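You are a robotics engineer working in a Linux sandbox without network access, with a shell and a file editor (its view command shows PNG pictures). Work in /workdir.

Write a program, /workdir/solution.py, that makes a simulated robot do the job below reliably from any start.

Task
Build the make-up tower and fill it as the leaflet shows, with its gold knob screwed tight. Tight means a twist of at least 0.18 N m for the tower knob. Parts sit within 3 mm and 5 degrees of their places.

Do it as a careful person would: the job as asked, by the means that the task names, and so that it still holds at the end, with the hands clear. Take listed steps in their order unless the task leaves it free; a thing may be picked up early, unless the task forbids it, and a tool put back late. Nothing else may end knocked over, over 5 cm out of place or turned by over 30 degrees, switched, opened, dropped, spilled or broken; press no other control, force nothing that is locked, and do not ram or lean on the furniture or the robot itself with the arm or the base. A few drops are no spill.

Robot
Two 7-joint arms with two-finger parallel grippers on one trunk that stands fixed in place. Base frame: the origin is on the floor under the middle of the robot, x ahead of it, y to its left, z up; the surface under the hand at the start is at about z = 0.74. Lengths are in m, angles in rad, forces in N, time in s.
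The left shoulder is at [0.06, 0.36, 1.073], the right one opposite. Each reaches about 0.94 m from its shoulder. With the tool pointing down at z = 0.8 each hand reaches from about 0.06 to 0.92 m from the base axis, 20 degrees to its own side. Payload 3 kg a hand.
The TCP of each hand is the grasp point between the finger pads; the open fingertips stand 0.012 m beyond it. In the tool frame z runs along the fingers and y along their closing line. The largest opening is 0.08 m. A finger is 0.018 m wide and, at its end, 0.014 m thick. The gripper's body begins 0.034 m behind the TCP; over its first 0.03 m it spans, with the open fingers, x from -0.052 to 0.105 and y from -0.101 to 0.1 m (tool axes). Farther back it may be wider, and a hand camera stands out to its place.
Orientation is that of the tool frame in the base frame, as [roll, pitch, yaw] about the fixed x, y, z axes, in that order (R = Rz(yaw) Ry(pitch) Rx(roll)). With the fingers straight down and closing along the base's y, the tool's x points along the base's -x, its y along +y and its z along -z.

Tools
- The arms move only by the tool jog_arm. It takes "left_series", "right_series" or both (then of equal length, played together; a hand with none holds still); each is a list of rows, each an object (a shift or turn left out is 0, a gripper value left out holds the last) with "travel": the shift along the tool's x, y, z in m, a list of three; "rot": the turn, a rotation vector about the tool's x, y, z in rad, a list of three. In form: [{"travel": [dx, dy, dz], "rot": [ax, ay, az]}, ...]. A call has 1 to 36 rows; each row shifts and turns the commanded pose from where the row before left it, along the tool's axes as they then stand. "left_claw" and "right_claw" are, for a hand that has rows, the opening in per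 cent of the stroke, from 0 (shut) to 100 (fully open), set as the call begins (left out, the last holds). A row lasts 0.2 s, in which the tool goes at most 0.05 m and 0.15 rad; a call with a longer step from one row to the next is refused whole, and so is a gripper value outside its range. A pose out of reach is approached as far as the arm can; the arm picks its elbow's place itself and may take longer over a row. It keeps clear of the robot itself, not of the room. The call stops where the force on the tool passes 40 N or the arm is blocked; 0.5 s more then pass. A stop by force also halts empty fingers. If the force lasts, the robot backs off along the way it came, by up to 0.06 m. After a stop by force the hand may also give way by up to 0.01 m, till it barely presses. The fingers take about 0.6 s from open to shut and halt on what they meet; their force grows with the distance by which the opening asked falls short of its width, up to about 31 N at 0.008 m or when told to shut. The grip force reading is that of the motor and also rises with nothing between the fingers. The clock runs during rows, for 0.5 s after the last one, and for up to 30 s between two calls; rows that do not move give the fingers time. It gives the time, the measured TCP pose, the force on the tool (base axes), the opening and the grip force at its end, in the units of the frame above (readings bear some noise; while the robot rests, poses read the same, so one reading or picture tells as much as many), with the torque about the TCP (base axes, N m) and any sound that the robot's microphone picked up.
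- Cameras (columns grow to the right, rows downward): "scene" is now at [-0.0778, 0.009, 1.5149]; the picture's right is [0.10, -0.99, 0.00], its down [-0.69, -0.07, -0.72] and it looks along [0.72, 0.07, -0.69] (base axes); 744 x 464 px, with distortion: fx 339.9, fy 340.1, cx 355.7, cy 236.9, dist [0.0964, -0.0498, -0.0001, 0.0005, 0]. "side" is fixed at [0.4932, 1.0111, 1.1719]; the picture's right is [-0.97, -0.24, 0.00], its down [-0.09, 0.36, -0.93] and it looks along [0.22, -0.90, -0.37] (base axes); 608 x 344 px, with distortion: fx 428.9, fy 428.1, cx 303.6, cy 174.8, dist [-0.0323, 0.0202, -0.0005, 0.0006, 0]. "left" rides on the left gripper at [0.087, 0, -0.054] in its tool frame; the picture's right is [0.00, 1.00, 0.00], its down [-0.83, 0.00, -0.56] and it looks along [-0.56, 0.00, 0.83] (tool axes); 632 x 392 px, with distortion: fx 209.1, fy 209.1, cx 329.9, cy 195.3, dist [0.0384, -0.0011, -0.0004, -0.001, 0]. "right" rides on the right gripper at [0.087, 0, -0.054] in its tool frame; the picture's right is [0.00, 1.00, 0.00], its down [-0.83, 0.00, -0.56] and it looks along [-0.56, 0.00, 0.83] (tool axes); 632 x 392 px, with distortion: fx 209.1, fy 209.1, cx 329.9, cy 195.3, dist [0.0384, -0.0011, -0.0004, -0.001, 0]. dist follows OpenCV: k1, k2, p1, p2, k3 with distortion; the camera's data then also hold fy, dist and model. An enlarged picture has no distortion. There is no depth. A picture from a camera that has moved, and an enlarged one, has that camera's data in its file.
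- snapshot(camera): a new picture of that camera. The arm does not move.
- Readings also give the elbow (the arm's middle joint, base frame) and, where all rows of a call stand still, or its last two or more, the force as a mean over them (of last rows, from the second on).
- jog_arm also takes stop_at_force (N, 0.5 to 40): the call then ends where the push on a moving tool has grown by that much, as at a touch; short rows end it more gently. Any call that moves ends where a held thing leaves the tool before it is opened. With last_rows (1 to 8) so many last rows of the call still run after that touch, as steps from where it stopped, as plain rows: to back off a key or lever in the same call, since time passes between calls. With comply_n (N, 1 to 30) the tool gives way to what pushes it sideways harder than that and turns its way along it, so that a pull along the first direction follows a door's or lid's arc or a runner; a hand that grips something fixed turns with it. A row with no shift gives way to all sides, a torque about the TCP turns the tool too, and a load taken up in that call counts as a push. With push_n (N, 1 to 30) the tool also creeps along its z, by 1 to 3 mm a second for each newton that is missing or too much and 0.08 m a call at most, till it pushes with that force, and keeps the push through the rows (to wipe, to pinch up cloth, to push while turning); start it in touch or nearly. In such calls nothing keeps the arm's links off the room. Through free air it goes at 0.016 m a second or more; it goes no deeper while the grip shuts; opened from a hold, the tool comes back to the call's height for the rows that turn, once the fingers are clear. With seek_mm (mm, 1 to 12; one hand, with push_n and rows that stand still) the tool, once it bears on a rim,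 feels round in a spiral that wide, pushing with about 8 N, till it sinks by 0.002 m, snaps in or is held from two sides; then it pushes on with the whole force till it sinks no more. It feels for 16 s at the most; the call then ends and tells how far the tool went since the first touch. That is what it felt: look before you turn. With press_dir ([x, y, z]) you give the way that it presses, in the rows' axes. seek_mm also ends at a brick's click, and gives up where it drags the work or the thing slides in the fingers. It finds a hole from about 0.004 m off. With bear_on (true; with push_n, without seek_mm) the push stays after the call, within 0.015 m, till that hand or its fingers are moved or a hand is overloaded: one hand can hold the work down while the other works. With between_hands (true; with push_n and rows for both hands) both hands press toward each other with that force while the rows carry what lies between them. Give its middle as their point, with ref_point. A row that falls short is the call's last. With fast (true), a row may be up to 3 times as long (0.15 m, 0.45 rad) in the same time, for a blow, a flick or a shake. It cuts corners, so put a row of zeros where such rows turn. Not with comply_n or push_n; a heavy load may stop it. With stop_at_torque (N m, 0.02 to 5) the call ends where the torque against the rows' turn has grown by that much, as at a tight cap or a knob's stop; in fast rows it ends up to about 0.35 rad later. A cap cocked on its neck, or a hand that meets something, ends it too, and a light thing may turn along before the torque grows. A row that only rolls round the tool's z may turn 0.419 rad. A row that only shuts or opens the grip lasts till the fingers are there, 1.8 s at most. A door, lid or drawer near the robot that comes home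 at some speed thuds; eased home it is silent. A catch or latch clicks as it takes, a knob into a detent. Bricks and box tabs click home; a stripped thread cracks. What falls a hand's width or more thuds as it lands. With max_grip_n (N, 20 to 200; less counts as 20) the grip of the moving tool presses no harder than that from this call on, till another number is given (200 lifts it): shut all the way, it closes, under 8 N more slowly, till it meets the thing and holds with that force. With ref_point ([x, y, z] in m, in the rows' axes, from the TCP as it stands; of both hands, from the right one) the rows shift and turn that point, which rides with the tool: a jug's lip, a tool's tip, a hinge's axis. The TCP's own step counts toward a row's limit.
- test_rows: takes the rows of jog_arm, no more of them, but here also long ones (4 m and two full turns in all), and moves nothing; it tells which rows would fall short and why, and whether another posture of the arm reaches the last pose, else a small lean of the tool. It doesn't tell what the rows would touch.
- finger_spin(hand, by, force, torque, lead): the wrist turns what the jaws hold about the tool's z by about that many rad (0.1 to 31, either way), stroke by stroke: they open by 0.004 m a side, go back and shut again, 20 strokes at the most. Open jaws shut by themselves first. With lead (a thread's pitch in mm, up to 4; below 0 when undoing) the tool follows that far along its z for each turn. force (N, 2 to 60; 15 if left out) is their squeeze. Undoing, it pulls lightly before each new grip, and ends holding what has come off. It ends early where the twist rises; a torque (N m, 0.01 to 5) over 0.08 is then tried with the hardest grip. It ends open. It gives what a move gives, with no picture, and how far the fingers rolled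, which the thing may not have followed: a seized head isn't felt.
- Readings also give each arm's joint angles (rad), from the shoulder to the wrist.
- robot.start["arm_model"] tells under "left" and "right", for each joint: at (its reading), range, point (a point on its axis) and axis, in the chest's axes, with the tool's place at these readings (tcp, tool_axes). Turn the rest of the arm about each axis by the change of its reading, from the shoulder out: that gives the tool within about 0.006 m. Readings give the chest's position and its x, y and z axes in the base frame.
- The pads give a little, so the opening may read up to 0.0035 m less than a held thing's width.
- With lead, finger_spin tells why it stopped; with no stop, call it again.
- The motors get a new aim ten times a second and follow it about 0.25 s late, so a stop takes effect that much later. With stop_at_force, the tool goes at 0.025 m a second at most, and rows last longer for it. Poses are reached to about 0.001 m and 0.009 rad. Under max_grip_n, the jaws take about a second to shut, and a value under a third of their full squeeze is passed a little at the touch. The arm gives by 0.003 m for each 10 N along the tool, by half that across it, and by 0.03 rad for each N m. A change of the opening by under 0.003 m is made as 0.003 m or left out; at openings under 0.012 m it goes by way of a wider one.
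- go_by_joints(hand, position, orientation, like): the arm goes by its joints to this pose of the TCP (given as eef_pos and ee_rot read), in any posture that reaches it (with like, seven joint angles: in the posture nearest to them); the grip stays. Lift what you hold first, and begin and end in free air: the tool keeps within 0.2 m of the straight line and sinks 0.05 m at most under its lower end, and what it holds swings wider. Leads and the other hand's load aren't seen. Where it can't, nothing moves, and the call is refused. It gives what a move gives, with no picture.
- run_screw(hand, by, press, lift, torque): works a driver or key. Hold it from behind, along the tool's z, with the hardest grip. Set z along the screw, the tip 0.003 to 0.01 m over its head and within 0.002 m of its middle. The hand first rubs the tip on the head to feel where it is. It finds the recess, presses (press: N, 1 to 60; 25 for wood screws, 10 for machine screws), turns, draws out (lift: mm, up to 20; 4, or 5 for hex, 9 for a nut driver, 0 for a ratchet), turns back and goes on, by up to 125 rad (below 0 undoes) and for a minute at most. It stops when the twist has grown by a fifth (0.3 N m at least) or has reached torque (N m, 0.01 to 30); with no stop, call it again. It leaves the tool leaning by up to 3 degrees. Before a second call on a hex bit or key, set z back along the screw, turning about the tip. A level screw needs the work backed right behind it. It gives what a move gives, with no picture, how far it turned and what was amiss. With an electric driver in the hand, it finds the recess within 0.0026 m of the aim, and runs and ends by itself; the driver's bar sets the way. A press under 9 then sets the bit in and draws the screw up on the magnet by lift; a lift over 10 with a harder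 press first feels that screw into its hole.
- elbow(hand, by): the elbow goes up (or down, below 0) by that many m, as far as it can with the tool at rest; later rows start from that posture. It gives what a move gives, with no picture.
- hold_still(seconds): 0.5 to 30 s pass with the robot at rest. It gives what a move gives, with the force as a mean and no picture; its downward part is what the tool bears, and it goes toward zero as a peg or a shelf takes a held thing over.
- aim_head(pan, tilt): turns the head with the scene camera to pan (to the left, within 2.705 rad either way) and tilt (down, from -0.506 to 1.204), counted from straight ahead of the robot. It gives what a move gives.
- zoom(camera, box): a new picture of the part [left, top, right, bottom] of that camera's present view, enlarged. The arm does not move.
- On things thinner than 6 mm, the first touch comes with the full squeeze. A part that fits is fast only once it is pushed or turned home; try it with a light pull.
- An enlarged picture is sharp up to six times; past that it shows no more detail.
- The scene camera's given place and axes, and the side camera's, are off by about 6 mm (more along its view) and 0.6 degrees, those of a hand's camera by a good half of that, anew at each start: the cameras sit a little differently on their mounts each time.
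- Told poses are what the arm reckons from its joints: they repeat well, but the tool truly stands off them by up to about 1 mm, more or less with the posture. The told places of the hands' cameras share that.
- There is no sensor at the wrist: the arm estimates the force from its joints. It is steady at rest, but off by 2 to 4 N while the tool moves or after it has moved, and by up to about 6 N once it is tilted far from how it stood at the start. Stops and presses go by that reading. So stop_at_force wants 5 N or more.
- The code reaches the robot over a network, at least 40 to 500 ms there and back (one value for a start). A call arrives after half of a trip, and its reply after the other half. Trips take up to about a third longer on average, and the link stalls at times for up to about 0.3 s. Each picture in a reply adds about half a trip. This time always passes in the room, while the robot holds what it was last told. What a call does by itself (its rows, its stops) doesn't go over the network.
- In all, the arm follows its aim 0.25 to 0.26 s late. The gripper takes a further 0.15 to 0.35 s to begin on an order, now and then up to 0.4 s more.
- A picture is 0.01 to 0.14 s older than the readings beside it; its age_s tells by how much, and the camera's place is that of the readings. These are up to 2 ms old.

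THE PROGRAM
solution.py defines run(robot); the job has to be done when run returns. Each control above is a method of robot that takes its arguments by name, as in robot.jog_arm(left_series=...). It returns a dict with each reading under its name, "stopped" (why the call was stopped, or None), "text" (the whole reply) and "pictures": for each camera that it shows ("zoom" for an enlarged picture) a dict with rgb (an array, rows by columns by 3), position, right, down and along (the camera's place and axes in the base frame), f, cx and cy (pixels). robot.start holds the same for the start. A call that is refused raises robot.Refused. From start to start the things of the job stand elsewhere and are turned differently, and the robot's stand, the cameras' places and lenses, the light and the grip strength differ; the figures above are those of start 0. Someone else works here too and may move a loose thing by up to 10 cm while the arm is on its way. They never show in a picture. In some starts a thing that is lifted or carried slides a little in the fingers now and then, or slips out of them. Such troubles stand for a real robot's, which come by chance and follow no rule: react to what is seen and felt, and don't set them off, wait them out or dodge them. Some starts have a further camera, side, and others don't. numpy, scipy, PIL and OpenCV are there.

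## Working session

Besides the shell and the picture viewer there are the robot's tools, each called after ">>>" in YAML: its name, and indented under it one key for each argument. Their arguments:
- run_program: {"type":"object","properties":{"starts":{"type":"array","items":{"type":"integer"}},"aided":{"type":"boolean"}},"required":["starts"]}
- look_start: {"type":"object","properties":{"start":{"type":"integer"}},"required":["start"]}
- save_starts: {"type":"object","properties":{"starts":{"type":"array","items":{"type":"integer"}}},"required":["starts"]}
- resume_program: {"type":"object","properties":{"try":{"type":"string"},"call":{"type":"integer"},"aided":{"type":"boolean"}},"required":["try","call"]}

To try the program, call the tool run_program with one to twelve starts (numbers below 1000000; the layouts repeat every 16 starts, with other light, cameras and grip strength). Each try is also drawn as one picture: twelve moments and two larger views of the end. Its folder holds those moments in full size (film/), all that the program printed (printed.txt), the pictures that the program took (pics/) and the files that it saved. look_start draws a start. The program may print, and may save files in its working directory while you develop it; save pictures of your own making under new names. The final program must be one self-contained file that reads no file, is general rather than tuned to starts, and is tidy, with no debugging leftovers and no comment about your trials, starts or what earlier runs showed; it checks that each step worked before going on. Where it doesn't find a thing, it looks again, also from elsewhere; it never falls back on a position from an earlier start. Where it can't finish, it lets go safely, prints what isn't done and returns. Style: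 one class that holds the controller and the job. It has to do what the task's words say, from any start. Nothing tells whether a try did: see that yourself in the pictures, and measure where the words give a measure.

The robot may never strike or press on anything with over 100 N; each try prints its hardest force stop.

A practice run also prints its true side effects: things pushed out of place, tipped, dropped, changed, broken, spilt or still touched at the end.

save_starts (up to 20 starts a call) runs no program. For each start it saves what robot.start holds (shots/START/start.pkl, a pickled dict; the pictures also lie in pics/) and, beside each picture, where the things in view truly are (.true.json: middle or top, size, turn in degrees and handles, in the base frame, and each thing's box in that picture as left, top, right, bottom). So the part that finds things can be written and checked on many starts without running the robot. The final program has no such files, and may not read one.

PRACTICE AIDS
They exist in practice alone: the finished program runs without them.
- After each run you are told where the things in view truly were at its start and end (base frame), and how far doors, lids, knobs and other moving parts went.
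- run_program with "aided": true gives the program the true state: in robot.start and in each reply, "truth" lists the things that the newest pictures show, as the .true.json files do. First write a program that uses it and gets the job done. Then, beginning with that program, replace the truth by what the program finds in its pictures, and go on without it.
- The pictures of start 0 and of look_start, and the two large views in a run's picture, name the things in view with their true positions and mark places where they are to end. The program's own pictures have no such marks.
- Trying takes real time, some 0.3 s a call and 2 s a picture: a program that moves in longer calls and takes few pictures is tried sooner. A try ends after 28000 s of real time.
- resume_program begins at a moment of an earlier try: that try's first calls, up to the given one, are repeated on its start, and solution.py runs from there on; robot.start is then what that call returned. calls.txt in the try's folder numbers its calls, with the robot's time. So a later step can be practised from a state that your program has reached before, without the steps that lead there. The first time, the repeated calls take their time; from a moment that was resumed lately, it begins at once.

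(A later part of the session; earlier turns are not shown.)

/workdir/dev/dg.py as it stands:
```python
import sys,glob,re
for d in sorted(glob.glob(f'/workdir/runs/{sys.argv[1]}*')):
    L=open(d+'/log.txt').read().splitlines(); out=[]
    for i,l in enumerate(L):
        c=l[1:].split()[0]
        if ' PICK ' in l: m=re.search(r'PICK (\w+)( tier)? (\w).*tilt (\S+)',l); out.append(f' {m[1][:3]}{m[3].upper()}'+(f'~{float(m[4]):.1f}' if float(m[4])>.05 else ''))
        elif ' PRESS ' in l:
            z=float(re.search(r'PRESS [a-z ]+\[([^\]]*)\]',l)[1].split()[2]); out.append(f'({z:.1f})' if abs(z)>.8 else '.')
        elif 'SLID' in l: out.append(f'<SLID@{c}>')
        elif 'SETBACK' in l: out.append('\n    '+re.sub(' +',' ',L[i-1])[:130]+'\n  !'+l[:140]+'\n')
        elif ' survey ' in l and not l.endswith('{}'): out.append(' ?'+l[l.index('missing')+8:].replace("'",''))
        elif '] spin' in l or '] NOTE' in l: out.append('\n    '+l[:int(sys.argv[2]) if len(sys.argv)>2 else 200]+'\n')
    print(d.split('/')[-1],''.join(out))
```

>>> run_program:
  starts: [3,5,6,7]
  aided: true

```text
start 3: the program ran to its end; ended at 965 s after 586 calls; force stops 0; side effects: none; picture: runs/016_start3/film.png
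truly, at the start (base frame, m): tower base middle [0.778, -0.075, 0.757], turned -105.0 degrees; cream pot middle [0.777, 0.319, 0.76], turned -102.0 degrees; divider middle [0.676, 0.34, 0.771], turned 6.0 degrees; cream pot middle [0.6, 0.169, 0.76], turned -113.0 degrees; divider middle [0.68, 0.305, 0.771], turned 6.0 degrees; cream pot middle [0.585, 0.266, 0.76], turned -91.0 degrees; divider middle [0.683, 0.271, 0.771], turned 6.0 degrees; cream pot middle [0.677, 0.11, 0.76], turned -44.0 degrees; divider middle [0.686, 0.236, 0.771], turned 6.0 degrees; tower column middle [0.689, -0.501, 0.784], turned 34.0 degrees; large tier middle [0.846, 0.178, 0.791], turned -88.0 degrees; small tier middle [0.808, -0.331, 0.755], turned -177.0 degrees; serum bottle middle [0.683, -0.325, 0.767], turned 155.0 degrees; black lipstick middle [0.62, -0.409, 0.774], turned 161.0 degrees; serum bottle middle [0.615, -0.358, 0.767], turned -83.0 degrees; black lipstick middle [0.741, -0.426, 0.774], turned 40.0 degrees
truly, at the end (base frame, m): tower base middle [0.673, -0.007, 0.757], turned -90.0 degrees; cream pot middle [0.625, 0.04, 0.772], turned -162.0 degrees; divider middle [0.672, 0.058, 0.775], turned -90.0 degrees; cream pot middle [0.626, -0.055, 0.772], turned -128.0 degrees; divider middle [0.672, -0.074, 0.775], turned -90.0 degrees; cream pot middle [0.719, -0.054, 0.772], turned -152.0 degrees; divider middle [0.607, -0.008, 0.775], turned 0.0 degrees; cream pot middle [0.719, 0.04, 0.772], turned -60.0 degrees; divider middle [0.738, -0.007, 0.775], turned 0.0 degrees; tower column middle [0.673, -0.008, 0.796], turned 88.0 degrees; large tier middle [0.673, -0.008, 0.873], turned 176.0 degrees; small tier middle [0.673, -0.008, 0.899], turned 86.0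 degrees; serum bottle middle [0.716, -0.058, 0.854], turned 106.0 degrees; black lipstick middle [0.671, -0.042, 0.923], turned -156.0 degrees; serum bottle middle [0.722, 0.035, 0.854], turned -149.0 degrees; black lipstick middle [0.707, -0.01, 0.923], turned -9.0 degrees

start 5: the program ran to its end; ended at 917 s after 570 calls; force stops 0; side effects: none; picture: runs/016_start5/film.png
truly, at the start (base frame, m): tower base middle [0.663, 0.01, 0.757], turned -130.0 degrees; cream pot middle [0.878, 0.152, 0.76], turned 44.0 degrees; divider middle [0.617, 0.35, 0.771], turned 3.0 degrees; cream pot middle [0.898, 0.279, 0.76], turned -115.0 degrees; divider middle [0.618, 0.315, 0.771], turned 3.0 degrees; cream pot middle [0.744, 0.25, 0.76], turned -111.0 degrees; divider middle [0.62, 0.28, 0.771], turned 3.0 degrees; cream pot middle [0.663, 0.537, 0.76], turned -134.0 degrees; divider middle [0.622, 0.245, 0.771], turned 3.0 degrees; tower column middle [0.658, -0.276, 0.784], turned -14.0 degrees; large tier middle [0.832, 0.429, 0.791], turned 171.0 degrees; small tier middle [0.845, -0.253, 0.755], turned -99.0 degrees; serum bottle middle [0.725, -0.338, 0.767], turned -159.0 degrees; black lipstick middle [0.599, -0.336, 0.774], turned -121.0 degrees; serum bottle middle [0.854, -0.488, 0.767], turned 14.0 degrees; black lipstick middle [0.62, -0.182, 0.774], turned -80.0 degrees
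truly, at the end (base frame, m): tower base middle [0.658, -0.003, 0.757], turned -90.0 degrees; cream pot middle [0.61, 0.044, 0.772], turned -1.0 degrees; divider middle [0.658, -0.07, 0.775], turned -90.0 degrees; cream pot middle [0.704, -0.05, 0.772], turned -160.0 degrees; divider middle [0.658, 0.063, 0.775], turned -90.0 degrees; cream pot middle [0.611, -0.05, 0.772], turned -141.0 degrees; divider middle [0.592, -0.004, 0.775], turned 0.0 degrees; cream pot middle [0.704, 0.044, 0.772], turned -177.0 degrees; divider middle [0.723, -0.003, 0.775], turned 0.0 degrees; tower column middle [0.658, -0.003, 0.796], turned -2.0 degrees; large tier middle [0.658, -0.003, 0.873], turned 85.0 degrees; small tier middle [0.657, -0.003, 0.899], turned -5.0 degrees; serum bottle middle [0.615, 0.047, 0.854], turned -28.0 degrees; black lipstick middle [0.66, 0.031, 0.923], turned -78.0 degrees; serum bottle middle [0.608, -0.045, 0.854], turned 68.0 degrees; black lipstick middle [0.655, -0.038, 0.923], turned -54.0 degrees
Setback: a small tier has been moved.

start 6: the program ran to its end; ended at 1359 s after 639 calls; force stops 0; side effects: none; picture: runs/016_start6/film.png
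truly, at the start (base frame, m): tower base middle [0.786, 0.076, 0.757], turned -100.0 degrees; cream pot middle [0.598, 0.266, 0.76], turned 73.0 degrees; divider middle [0.62, 0.559, 0.771], turned 32.0 degrees; cream pot middle [0.586, 0.018, 0.76], turned 100.0 degrees; divider middle [0.639, 0.529, 0.771], turned 32.0 degrees; cream pot middle [0.8, 0.494, 0.76], turned -145.0 degrees; divider middle [0.657, 0.499, 0.771], turned 32.0 degrees; cream pot middle [0.708, 0.29, 0.76], turned -63.0 degrees; divider middle [0.676, 0.47, 0.771], turned 32.0 degrees; tower column middle [0.926, -0.266, 0.784], turned 31.0 degrees; large tier middle [0.844, 0.312, 0.791], turned -88.0 degrees; small tier middle [0.894, -0.138, 0.755], turned -7.0 degrees; serum bottle middle [0.777, -0.201, 0.767], turned -20.0 degrees; black lipstick middle [0.591, 0.08, 0.774], turned 53.0 degrees; serum bottle middle [0.721, -0.11, 0.767], turned 31.0 degrees; black lipstick middle [0.867, -0.299, 0.774], turned 97.0 degrees
truly, at the end (base frame, m): tower base middle [0.662, 0.027, 0.757], turned -90.0 degrees; cream pot middle [0.709, -0.019, 0.772], turned 63.0 degrees; divider middle [0.662, 0.093, 0.775], turned -90.0 degrees; cream pot middle [0.616, 0.074, 0.772], turned 117.0 degrees; divider middle [0.728, 0.027, 0.775], turned 0.0 degrees; cream pot middle [0.709, 0.074, 0.772], turned 170.0 degrees; divider middle [0.662, -0.039, 0.775], turned -90.0 degrees; cream pot middle [0.616, -0.02, 0.772], turned -137.0 degrees; divider middle [0.596, 0.027, 0.775], turned 0.0 degrees; tower column middle [0.662, 0.027, 0.796], turned -1.0 degrees; large tier middle [0.662, 0.027, 0.873], turned -94.0 degrees; small tier middle [0.663, 0.027, 0.899], turned 86.0 degrees;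 serum bottle middle [0.619, 0.076, 0.854], turned 94.0 degrees; black lipstick middle [0.697, 0.025, 0.923], turned 123.0 degrees; serum bottle middle [0.712, 0.071, 0.854], turned 10.0 degrees; black lipstick middle [0.628, 0.029, 0.923], turned 78.0 degrees
Setback: a pot has been moved.
Setback: the base is not where it was.
Setback: there is no way to take the pot to its place.

start 7: the program ran to its end; ended at 1558 s after 759 calls; force stops 0; side effects: none; picture: runs/016_start7/film.png
truly, at the start (base frame, m): tower base middle [0.769, 0.129, 0.757], turned -87.0 degrees; cream pot middle [0.618, 0.394, 0.76], turned -115.0 degrees; divider middle [0.642, 0.568, 0.771], turned 14.0 degrees; cream pot middle [0.575, 0.309, 0.76], turned -71.0 degrees; divider middle [0.651, 0.534, 0.771], turned 14.0 degrees; cream pot middle [0.801, 0.33, 0.76], turned -89.0 degrees; divider middle [0.659, 0.5, 0.771], turned 14.0 degrees; cream pot middle [0.706, 0.305, 0.76], turned -47.0 degrees; divider middle [0.667, 0.466, 0.771], turned 14.0 degrees; tower column middle [0.595, 0.109, 0.784], turned -68.0 degrees; large tier middle [0.944, 0.491, 0.791], turned 110.0 degrees; small tier middle [0.876, -0.107, 0.755], turned -64.0 degrees; serum bottle middle [0.853, -0.341, 0.767], turned 139.0 degrees; black lipstick middle [0.645, -0.051, 0.774], turned -3.0 degrees; serum bottle middle [0.696, -0.315, 0.767], turned 159.0 degrees; black lipstick middle [0.712, -0.194, 0.774], turned 125.0 degrees
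truly, at the end (base frame, m): tower base middle [0.663, 0.093, 0.757], turned -90.0 degrees; cream pot middle [0.71, 0.046, 0.772], turned -115.0 degrees; divider middle [0.662, 0.027, 0.775], turned -90.0 degrees; cream pot middle [0.616, 0.14, 0.772], turned -101.0 degrees; divider middle [0.662, 0.159, 0.775], turned -90.0 degrees; cream pot middle [0.709, 0.139, 0.772], turned -104.0 degrees; divider middle [0.728, 0.093, 0.775], turned 0.0 degrees; cream pot middle [0.615, 0.047, 0.772], turned -77.0 degrees; divider middle [0.597, 0.093, 0.775], turned 0.0 degrees; tower column middle [0.663, 0.093, 0.796], turned -93.0 degrees; large tier middle [0.663, 0.093, 0.873], turned -6.0 degrees; small tier middle [0.663, 0.093, 0.899], turned -96.0 degrees; serum bottle middle [0.714, 0.134, 0.854], turned 117.0 degrees; black lipstick middle [0.602, -0.458, 0.774], turned -63.0 degrees; serum bottle middle [0.704, 0.041, 0.854], turned 108.0 degrees; black lipstick middle [0.699, -0.12, 0.75], turned -169.0 degrees
Setback: the lipstick has slipped out of the fingers.
Setback: the lipstick has slipped out of the fingers.
Setback: the lipstick has slipped out of the fingers.
Setback: there is no way to take the lipstick to its place.
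```

```bash
cd /workdir; python dev/dg.py 016 700
```

```text
016_start3  potL. botR. basR. potL. potR. potL. potL. divL. divL(1.2) divL. divL. colR. larL~0.2. botR. botR. botR. botR. smaR. knoR(-3.0)
    [488 750] spin [671.81  -6.67 931.76] 42.60 None time: 749.9 | left_eef_pos: [0.4498, 0.48, 1.1506] | left_ee_rot: [-3.14, -0.004, 3.14] | left_force: [-1.5, 1.5, 1.0] | left_mean force: [-1.54, 1.51, 0.99] | left_moment: [-0.06, -0.11, -0.04] | left_finger_gap: 0.08 | left_gripper_force: 0.0 | left_joint angles: [-0.773, -0.518, 0.398, 2.337, 0.201, 1.297, -0.48] | left_elbow: [0.0179, 0.2741, 1.385] | right_eef_pos: [0.672, -0.0066, 0.9318] | right_ee_rot: [3.141, 0.002, 1.819] | right_force: [0.4, 0.1, 1.3] | right_mean force: [0.46, 0.14, 1.25] | right_moment: [-0.18, 0.03, -0.02] | right_finger_gap: 0.0426 | right_gripper_force: 0.1 | right_joint angles: [0.63, 0.632, -0.133, 1.524, 0.0

    [489 812] spin [671.21  -7.27 929.06] 42.60 None time: 812.5 | left_eef_pos: [0.4498, 0.48, 1.1506] | left_ee_rot: [-3.14, -0.004, 3.14] | left_force: [-2.9, 0.0, 0.9] | left_mean force: [-2.86, 0.07, 0.9] | left_moment: [0.05, -0.18, 0.06] | left_finger_gap: 0.08 | left_gripper_force: 0.0 | left_joint angles: [-0.77, -0.518, 0.396, 2.337, 0.201, 1.297, -0.48] | left_elbow: [0.0171, 0.2741, 1.385] | right_eef_pos: [0.6714, -0.0072, 0.9291] | right_ee_rot: [3.135, -0.014, 1.814] | right_force: [1.1, -0.4, 0.8] | right_mean force: [1.36, -0.27, 0.64] | right_moment: [-0.1, 0.08, -0.11] | right_finger_gap: 0.0426 | right_gripper_force: 0.1 | right_joint angles: [0.634, 0.628, -0.14, 1.541, 0.11

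    [490 849] spin [671.01  -6.77 928.56] 43.00 the twist at the wrist rose to the torque asked for time: 848.9 | left_eef_pos: [0.4498, 0.48, 1.1506] | left_ee_rot: [-3.14, -0.004, 3.14] | left_force: [-1.6, -1.8, 0.2] | left_mean force: [-1.62, -1.75, 0.12] | left_moment: [0.2, 0.0, -0.11] | left_finger_gap: 0.08 | left_gripper_force: 0.0 | left_joint angles: [-0.77, -0.518, 0.394, 2.337, 0.199, 1.297, -0.478] | left_elbow: [0.0171, 0.2741, 1.385] | right_eef_pos: [0.6712, -0.0067, 0.9286] | right_ee_rot: [-3.134, 0.01, -1.602] | right_force: [0.6, 0.2, -0.3] | right_mean force: [0.79, 0.36, -0.23] | right_moment: [-0.32, 0.05, -0.1] | right_finger_gap: 0.043 | right_gripper_force: 0.0 | right
 lipR. lipR. lipR. lipR(-0.9)
016_start5  basR. potL. potL. potL~0.4. potL~0.4. divL(1.6) divL. divL. divL. colR. larL. botR(-0.8) botR. botR. botR~0.2. smaR~0.2
    [401 546] around small tier [ 844. -253.] -0.28
  ![401 546] SETBACK a small tier has been moved
 smaR~0.2(0.9) lipR. knoR(-2.8)
    [472 700] spin [657.69  -2.95 934.8 ] 44.20 None time: 700.0 | left_eef_pos: [0.4501, 0.4795, 1.1502] | left_ee_rot: [3.14, -0.004, -3.141] | left_force: [1.2, 1.2, -0.8] | left_mean force: [1.2, 1.13, -0.81] | left_moment: [-0.15, 0.12, 0.12] | left_finger_gap: 0.0801 | left_gripper_force: 0.0 | left_joint angles: [-0.342, -0.475, 0.038, 2.344, 0.016, 1.274, -0.312] | left_elbow: [-0.0059, 0.3331, 1.3921] | right_eef_pos: [0.6575, -0.003, 0.9348] | right_ee_rot: [3.126, -0.007, 1.822] | right_force: [-0.3, -0.8, 0.1] | right_mean force: [-0.22, -0.84, -0.03] | right_moment: [0.04, -0.27, 0.15] | right_finger_gap: 0.0442 | right_gripper_force: 0.0 | right_joint angles: [0.639, 0.585, -0.122,

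    [473 763] spin [655.99  -3.95 932.2 ] 44.20 None time: 762.6 | left_eef_pos: [0.4501, 0.4795, 1.1502] | left_ee_rot: [3.14, -0.004, -3.141] | left_force: [2.1, 1.6, -1.5] | left_mean force: [2.08, 1.58, -1.5] | left_moment: [0.0, 0.23, 0.07] | left_finger_gap: 0.0801 | left_gripper_force: 0.1 | left_joint angles: [-0.34, -0.475, 0.038, 2.344, 0.016, 1.274, -0.311] | left_elbow: [-0.0059, 0.3331, 1.3921] | right_eef_pos: [0.6558, -0.004, 0.9322] | right_ee_rot: [3.122, -0.002, 1.819] | right_force: [0.1, -1.7, -0.5] | right_mean force: [0.02, -1.62, -0.49] | right_moment: [0.06, -0.18, 0.08] | right_finger_gap: 0.0442 | right_gripper_force: 0.0 | right_joint angles: [0.653, 0.581, -0.134, 1.6

    [474 799] spin [655.89  -3.55 933.  ] 44.50 the twist at the wrist rose to the torque asked for time: 799.4 | left_eef_pos: [0.4501, 0.4795, 1.1503] | left_ee_rot: [3.14, -0.004, -3.141] | left_force: [0.9, 1.5, -0.3] | left_mean force: [0.94, 1.51, -0.32] | left_moment: [-0.06, 0.08, 0.05] | left_finger_gap: 0.0801 | left_gripper_force: 0.1 | left_joint angles: [-0.34, -0.475, 0.038, 2.344, 0.016, 1.274, -0.311] | left_elbow: [-0.0059, 0.3331, 1.3921] | right_eef_pos: [0.6557, -0.0036, 0.933] | right_ee_rot: [-3.129, 0.007, -1.906] | right_force: [-0.1, -1.6, 0.5] | right_mean force: [-0.09, -1.54, 0.61] | right_moment: [0.12, -0.1, 0.05] | right_finger_gap: 0.0445 | right_gripper_force: 0.
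 lipR. lipR<SLID@515>. lipR. lipR~0.6.
016_start6  potL~0.2
    [54 116] around pot [599. 266.] -0.26
  ![54 116] SETBACK a pot has been moved
. lipL. basL
    [103 204] refit base d [-0.25 -0.37 -0.3 ] [ 4. 0. -1.] z 739.25 sup 0.26 425
  ![103 204] SETBACK the base is not where it was
 ?{lipstick: 1} ?{lipstick: 1} basL. potL. potL. potL~0.2.
    [222 465] refit pot d [-0.51 0.06 0.3 ] [-2. -5. 0.] z 752.40 sup 0.95 104
  ![222 465] SETBACK there is no way to take the pot to its place
 potL. divL. divL. divL~0.2. divL~0.2. colR~0.6. larL(0.8) botR(-0.9) botR. botR. botR. smaR~0.6. knoR(-2.5)
    [538 1091] spin [662.7   27.21 932.18] 43.50 None time: 1091.3 | left_eef_pos: [0.4499, 0.4808, 1.1487] | left_ee_rot: [-3.138, 0.004, 3.138] | left_force: [-0.5, -0.1, 1.0] | left_mean force: [-0.36, -0.1, 0.94] | left_moment: [0.06, 0.07, -0.09] | left_finger_gap: 0.08 | left_gripper_force: 0.0 | left_joint angles: [-0.155, -0.48, -0.126, 2.351, -0.056, 1.265, -0.253] | left_elbow: [-0.014, 0.3591, 1.391] | right_eef_pos: [0.6623, 0.0263, 0.9321] | right_ee_rot: [3.142, 0.001, 1.817] | right_force: [-0.3, 1.8, 1.2] | right_mean force: [-0.37, 1.88, 1.08] | right_moment: [-0.09, 0.01, 0.02] | right_finger_gap: 0.0435 | right_gripper_force: 0.1 | right_joint angles: [0.684, 0.663, -0.145, 1.

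    [539 1154] spin [662.4   27.61 928.88] 42.40 None time: 1154.5 | left_eef_pos: [0.4499, 0.4808, 1.1487] | left_ee_rot: [-3.138, 0.004, 3.138] | left_force: [0.5, -0.2, 1.1] | left_mean force: [0.55, -0.27, 1.11] | left_moment: [0.08, 0.15, -0.09] | left_finger_gap: 0.08 | left_gripper_force: 0.1 | left_joint angles: [-0.155, -0.48, -0.126, 2.351, -0.056, 1.265, -0.253] | left_elbow: [-0.014, 0.3591, 1.391] | right_eef_pos: [0.662, 0.0267, 0.9288] | right_ee_rot: [3.14, -0.005, 1.812] | right_force: [0.7, 1.3, -0.8] | right_mean force: [0.63, 1.41, -0.66] | right_moment: [-0.04, -0.02, -0.08] | right_finger_gap: 0.0424 | right_gripper_force: 0.0 | right_joint angles: [0.684, 0.663, -0.145, 1.

    [540 1191] spin [662.4   27.61 928.28] 42.60 the twist at the wrist rose to the torque asked for time: 1190.8 | left_eef_pos: [0.4499, 0.4808, 1.1487] | left_ee_rot: [-3.138, 0.004, 3.138] | left_force: [0.9, -0.3, 1.2] | left_mean force: [0.88, -0.29, 1.22] | left_moment: [0.0, 0.23, -0.08] | left_finger_gap: 0.08 | left_gripper_force: 0.2 | left_joint angles: [-0.155, -0.48, -0.126, 2.351, -0.056, 1.265, -0.253] | left_elbow: [-0.014, 0.3591, 1.391] | right_eef_pos: [0.662, 0.0267, 0.9282] | right_ee_rot: [3.142, -0.002, -1.581] | right_force: [-1.6, 2.6, 0.4] | right_mean force: [-1.56, 2.61, 0.4] | right_moment: [-0.02, -0.24, -0.16] | right_finger_gap: 0.0426 | right_gripper_force: 0.0 
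 lipR. lipR. lipL. lipR~0.2.
016_start7  colL. basL. potL. potL. potL. potL. divL. divL. divL. divL(0.9) colL. larL~0.8. botR. botR. botR. botR~0.2. smaR~0.6. knoR(-1.6)
    [460 793] spin [662.51  92.86 933.11] 44.30 None time: 793.2 | left_eef_pos: [0.4492, 0.4799, 1.1492] | left_ee_rot: [-3.14, 0.0, -3.14] | left_force: [-0.8, -1.4, -1.1] | left_mean force: [-0.95, -1.48, -0.89] | left_moment: [0.15, -0.2, -0.12] | left_finger_gap: 0.0799 | left_gripper_force: 0.2 | left_joint angles: [-2.391, 0.761, 2.328, 2.316, -0.529, 1.428, 0.182] | left_elbow: [-0.029, 0.5251, 1.341] | right_eef_pos: [0.6625, 0.0927, 0.9331] | right_ee_rot: [-3.129, 0.007, 2.021] | right_force: [-0.1, 2.0, -1.6] | right_mean force: [0.0, 1.91, -1.51] | right_moment: [-0.27, -0.19, 0.03] | right_finger_gap: 0.0443 | right_gripper_force: 0.1 | right_joint angles: [0.719, 0.815, -0.11, 1.1

    [461 859] spin [663.41  93.46 929.81] 44.30 None time: 858.9 | left_eef_pos: [0.4492, 0.4799, 1.1492] | left_ee_rot: [-3.14, 0.0, -3.14] | left_force: [-1.3, -1.3, -0.7] | left_mean force: [-1.3, -1.31, -0.77] | left_moment: [0.18, -0.09, -0.1] | left_finger_gap: 0.0799 | left_gripper_force: 0.1 | left_joint angles: [-2.388, 0.764, 2.325, 2.316, -0.532, 1.429, 0.183] | left_elbow: [-0.0289, 0.525, 1.3399] | right_eef_pos: [0.6634, 0.0933, 0.9298] | right_ee_rot: [-3.129, 0.0, 2.018] | right_force: [-0.3, -0.6, -0.8] | right_mean force: [-0.85, -0.64, -0.82] | right_moment: [0.01, -0.07, 0.04] | right_finger_gap: 0.0443 | right_gripper_force: 0.1 | right_joint angles: [0.724, 0.822, -0.122, 1

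    [462 897] spin [663.21  93.06 929.31] 43.70 the twist at the wrist rose to the torque asked for time: 897.3 | left_eef_pos: [0.4492, 0.4799, 1.1492] | left_ee_rot: [-3.14, 0.0, -3.14] | left_force: [-1.2, -1.3, 1.1] | left_mean force: [-1.11, -1.19, 0.8] | left_moment: [0.31, -0.03, -0.1] | left_finger_gap: 0.0799 | left_gripper_force: 0.0 | left_joint angles: [-2.386, 0.766, 2.325, 2.316, -0.534, 1.429, 0.185] | left_elbow: [-0.0291, 0.5259, 1.34] | right_eef_pos: [0.6632, 0.0929, 0.9293] | right_ee_rot: [3.133, -0.003, -1.737] | right_force: [1.2, 0.8, 0.6] | right_mean force: [1.12, 0.89, 0.41] | right_moment: [-0.14, 0.0, 0.05] | right_finger_gap: 0.0437 | right_gripper_force: 0.2 | righ
 lipR
    [475 916] jog r 14 [ 663. 58. 1011.] err [ 48.12 -242.02 -125.87] [ -3. 3. 531.] F [-1.3 1.3 -1.2] gap 5.90 {} stopped in row 6 (r
  ![475 916] SETBACK the lipstick has slipped out of the fingers
 ?{lipstick: 1} ?{lipstick: 1} ?{lipstick: 1} ?{lipstick: 1} lipR. lipR. lipR
    [564 1119] jog r 12 [ 782. -298. 879.] err [-140.76 -159.41 -8.16] [ -1. 5. 263.] F [-0.8 0.3 -1.3] gap 6.50 {} stopped in row 5 (
  ![564 1119] SETBACK the lipstick has slipped out of the fingers
 ?{lipstick: 1} ?{lipstick: 1} ?{lipstick: 1} ?{lipstick: 1} lipR. lipR
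    [636 1277] jog r 10 [ 622. -158. 802.] err [-0.16 -0.02 34.47] [ 2. 1. -3.] F [ 0.2 -0.6 -0.7] gap 12.70 {'orce': 9} stopped in ro
  ![636 1277] SETBACK the lipstick has slipped out of the fingers
 ?{lipstick: 1} ?{lipstick: 1} ?{lipstick: 1} ?{lipstick: 1} lipR~0.2. lipR. lipR. lipR.
    [758 1554] refit lipstick d [ 0.06 0.51 -0.44] [-1. -0. -0.] z 739.56 sup 0.96 130
  ![758 1554] SETBACK there is no way to take the lipstick to its place
```

```bash
cd /workdir; L=runs/016_start7/log.txt; sed -n '/^\[463 /,/^\[476 /p' $L | cut -c1-200; echo; sed -n '/^\[553 /,/^\[565 /p' $L | cut -c1-200; echo;  sed -n '/^\[620 /,/^\[637 /p' $L | cut -c1-200; grep -h "survey" $L | cut -c1-200 | sed -n '2,5p'
```

```text
[463 899]   jog r 1 [663.  93. 929.] err [0.  0.  0.1] [-0.  0.  0.] F [1.1 0.9 0.6] gap 37.80 {'claw': 47.5} 
[464 900]   jog r 5 [663.  93. 962.] err [ 0.2  -0.3   0.12] [-0.  0.  0.] F [-0.8  2.8 -0.4] gap 37.80 {} 
[466 902]   refit knob d [-0.37 -0.28  2.73] [ 6. 18. -0.] z 915.14 sup 0.94 53
[466 902 real 1171] PICK lipstick right [ 713. -193.  740.] -> [664.  58. 888.] cost 0.16 tilt 0.00 yaws 1.05 1.59
[467 906]   jog r 11 [ 713. -193.  834.] err [ 0.28 -0.35  0.39] [-1. -3.  3.] F [0.4 2.7 0.4] gap 28.90 {'claw': 36.2} 
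[469 907]   around lipstick [744. -46.] 0.00
[470 907]   refit lipstick d [ 0.34  0.27 -0.48] [ 1. -0.  0.] z 739.82 sup 0.97 130
[471 911]   jog r 6 [ 713. -193.  799.] err [ 0.11 -0.24  0.59] [ 1. -1.  3.] F [0.7 0.7 0.5] gap 28.90 {'orce': 9} 
[473 912]   refit lipstick d [-0.01  0.22  0.04] [0. 0. 0.] z 739.86 sup 0.97 126
[474 914]   jog r 1 [ 713. -193.  799.] err [ 0.11 -0.24  0.59] [-1. -1.  1.] F [0.5 0.6 0.6] gap 20.00 {'ip_n': 28, 'claw': 0.0} 
[475 916]   jog r 14 [ 663.   58. 1011.] err [  48.12 -242.02 -125.87] [ -3.   3. 531.] F [-1.3  1.3 -1.2] gap 5.90 {} stopped in row 6 (right hand): the held thing left the tool; the commanded pose i
[475 916] SETBACK the lipstick has slipped out of the fingers
[476 917]   jog r 1 [ 711. -184.  886.] err [0.1 0.  0. ] [-1.  0.  1.] F [-0.4 -0.2  0.8] gap 15.10 {'claw': 18.6} 

[553 1089]   jog r 5 [ 643. -457.  834.] err [-0.5  -0.2   0.23] [-0. -2.  0.] F [-1.7  0.3 -1.3] gap 28.90 {} 
[555 1091]   refit lipstick d [-0.97  0.44 -0.5 ] [-1. -0.  0.] z 739.50 sup 0.95 131
[555 1091 real 1407] PICK lipstick right [ 642. -457.  740.] -> [ 782. -298.  740.] cost 0.00 tilt 0.00 yaws 0.52 0.79
[556 1110]   jog r 1 [ 642. -457.  834.] err [-0.32 -0.03 -0.43] [ 1. -2. -1.] F [1.1 0.  0.1] gap 28.90 {'claw': 36.2} 
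[559 1111]   refit lipstick d [ 0.2   0.08 -0.06] [-0. -0.  0.] z 739.45 sup 0.94 130
[560 1114]   jog r 6 [ 642. -457.  799.] err [-0.43  0.09 -0.14] [ 1. -1. -1.] F [-0.8  0.7  1.5] gap 28.90 {'orce': 9} 
[562 1116]   refit lipstick d [-0.01 -0.02  0.5 ] [-0. -0.  0.] z 739.95 sup 0.95 126
[563 1118]   jog r 1 [ 642. -457.  799.] err [-0.62  0.1  -0.24] [ 1. -1. -1.] F [-0.6  1.1  1.4] gap 19.70 {'ip_n': 28, 'claw': 0.0} 
[564 1119]   jog r 12 [ 782. -298.  879.] err [-140.76 -159.41   -8.16] [ -1.   5. 263.] F [-0.8  0.3 -1.3] gap 6.50 {} stopped in row 5 (right hand): the held thing left the tool; the commanded pose 
[564 1119] SETBACK the lipstick has slipped out of the fingers
[565 1120]   jog r 1 [ 641. -457.  871.] err [ 0.  -0.1 -0.3] [-0.  1.  0.] F [ 0.1 -0.9 -1.4] gap 15.90 {'claw': 19.4} 

[620 1239]   jog r 1 [ 783. -297.  799.] err [0. 0. 0.] [ 0. -0. -0.] F [-0.2  2.1  0.2] gap 29.70 {'claw': 36.2} 
[621 1241]   jog r 5 [ 783. -297.  834.] err [-0.5   0.   -0.15] [ 0. -0. -0.] F [ 0.2  1.1 -0.8] gap 29.70 {} 
[623 1242]   refit lipstick d [ 0.    0.16 -0.42] [ 0. -1.  0.] z 739.58 sup 0.98 131
[623 1242 real 1581] PICK lipstick right [ 782. -297.  740.] -> [ 622. -158.  740.] cost 0.00 tilt 0.00 yaws 0.78 1.05
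[624 1261]   jog r 1 [ 782. -297.  834.] err [0.14 0.26 0.22] [-1.  4. -0.] F [ 0.1  1.1 -1.1] gap 29.70 {'claw': 36.2} 
[626 1262]   around lipstick [ 587. -245.] 0.00
[627 1262]   refit lipstick d [ 0.04  0.05 -0.02] [ 0. -0.  0.] z 739.56 sup 0.97 131
[628 1265]   jog r 6 [ 782. -297.  799.] err [-0.13  0.13  0.15] [ 6. -1. -0.] F [ 0.3  0.  -0.5] gap 29.70 {'orce': 9} 
[630 1267]   refit lipstick d [ 0.1  -0.24  0.42] [-1.  0. -0.] z 739.97 sup 0.96 126
[631 1269]   jog r 1 [ 782. -297.  799.] err [-0.23  0.03  0.15] [ 5. -1. -0.] F [ 0.   0.  -0.3] gap 19.70 {'ip_n': 28, 'claw': 0.0} 
[632 1272]   jog r 12 [ 622. -158.  879.] err [-0.96 -1.02 -0.43] [ 4.  1. -3.] F [-0.3 -0.8  0.4] gap 19.70 {} 
[635 1273]   grip lipstick d [-0.03  0.16  0.07] [ 3. -0. -0.] z 819.64 sup 0.96 112
[635 1273]     near 0.96 moved 0.16
[636 1277]   jog r 10 [ 622. -158.  802.] err [-0.16 -0.02 34.47] [ 2.  1. -3.] F [ 0.2 -0.6 -0.7] gap 12.70 {'orce': 9} stopped in row 6 (right hand): the held thing left the tool; the commanded pose
[636 1277] SETBACK the lipstick has slipped out of the fingers
[637 1278]   jog r 1 [ 622. -158.  837.] err [-0.1  0.2 -0.2] [2. 0. 0.] F [-1.1  1.7  0.5] gap 21.90 {'claw': 27.1} 
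[483 923] survey rac43/98 lip60/78 lip56/81 lip42/81 missing {'lipstick': 1}
[493 942] survey rac44/98 lip63/82 lip61/79 lip40/83 missing {'lipstick': 1}
[503 969] survey rac47/78 lip59/81 lip56/82 lip48/83 missing {'lipstick': 1}
[513 989] survey rac59/79 lip63/79 lip58/81 lip48/83 missing {'lipstick': 1}
```

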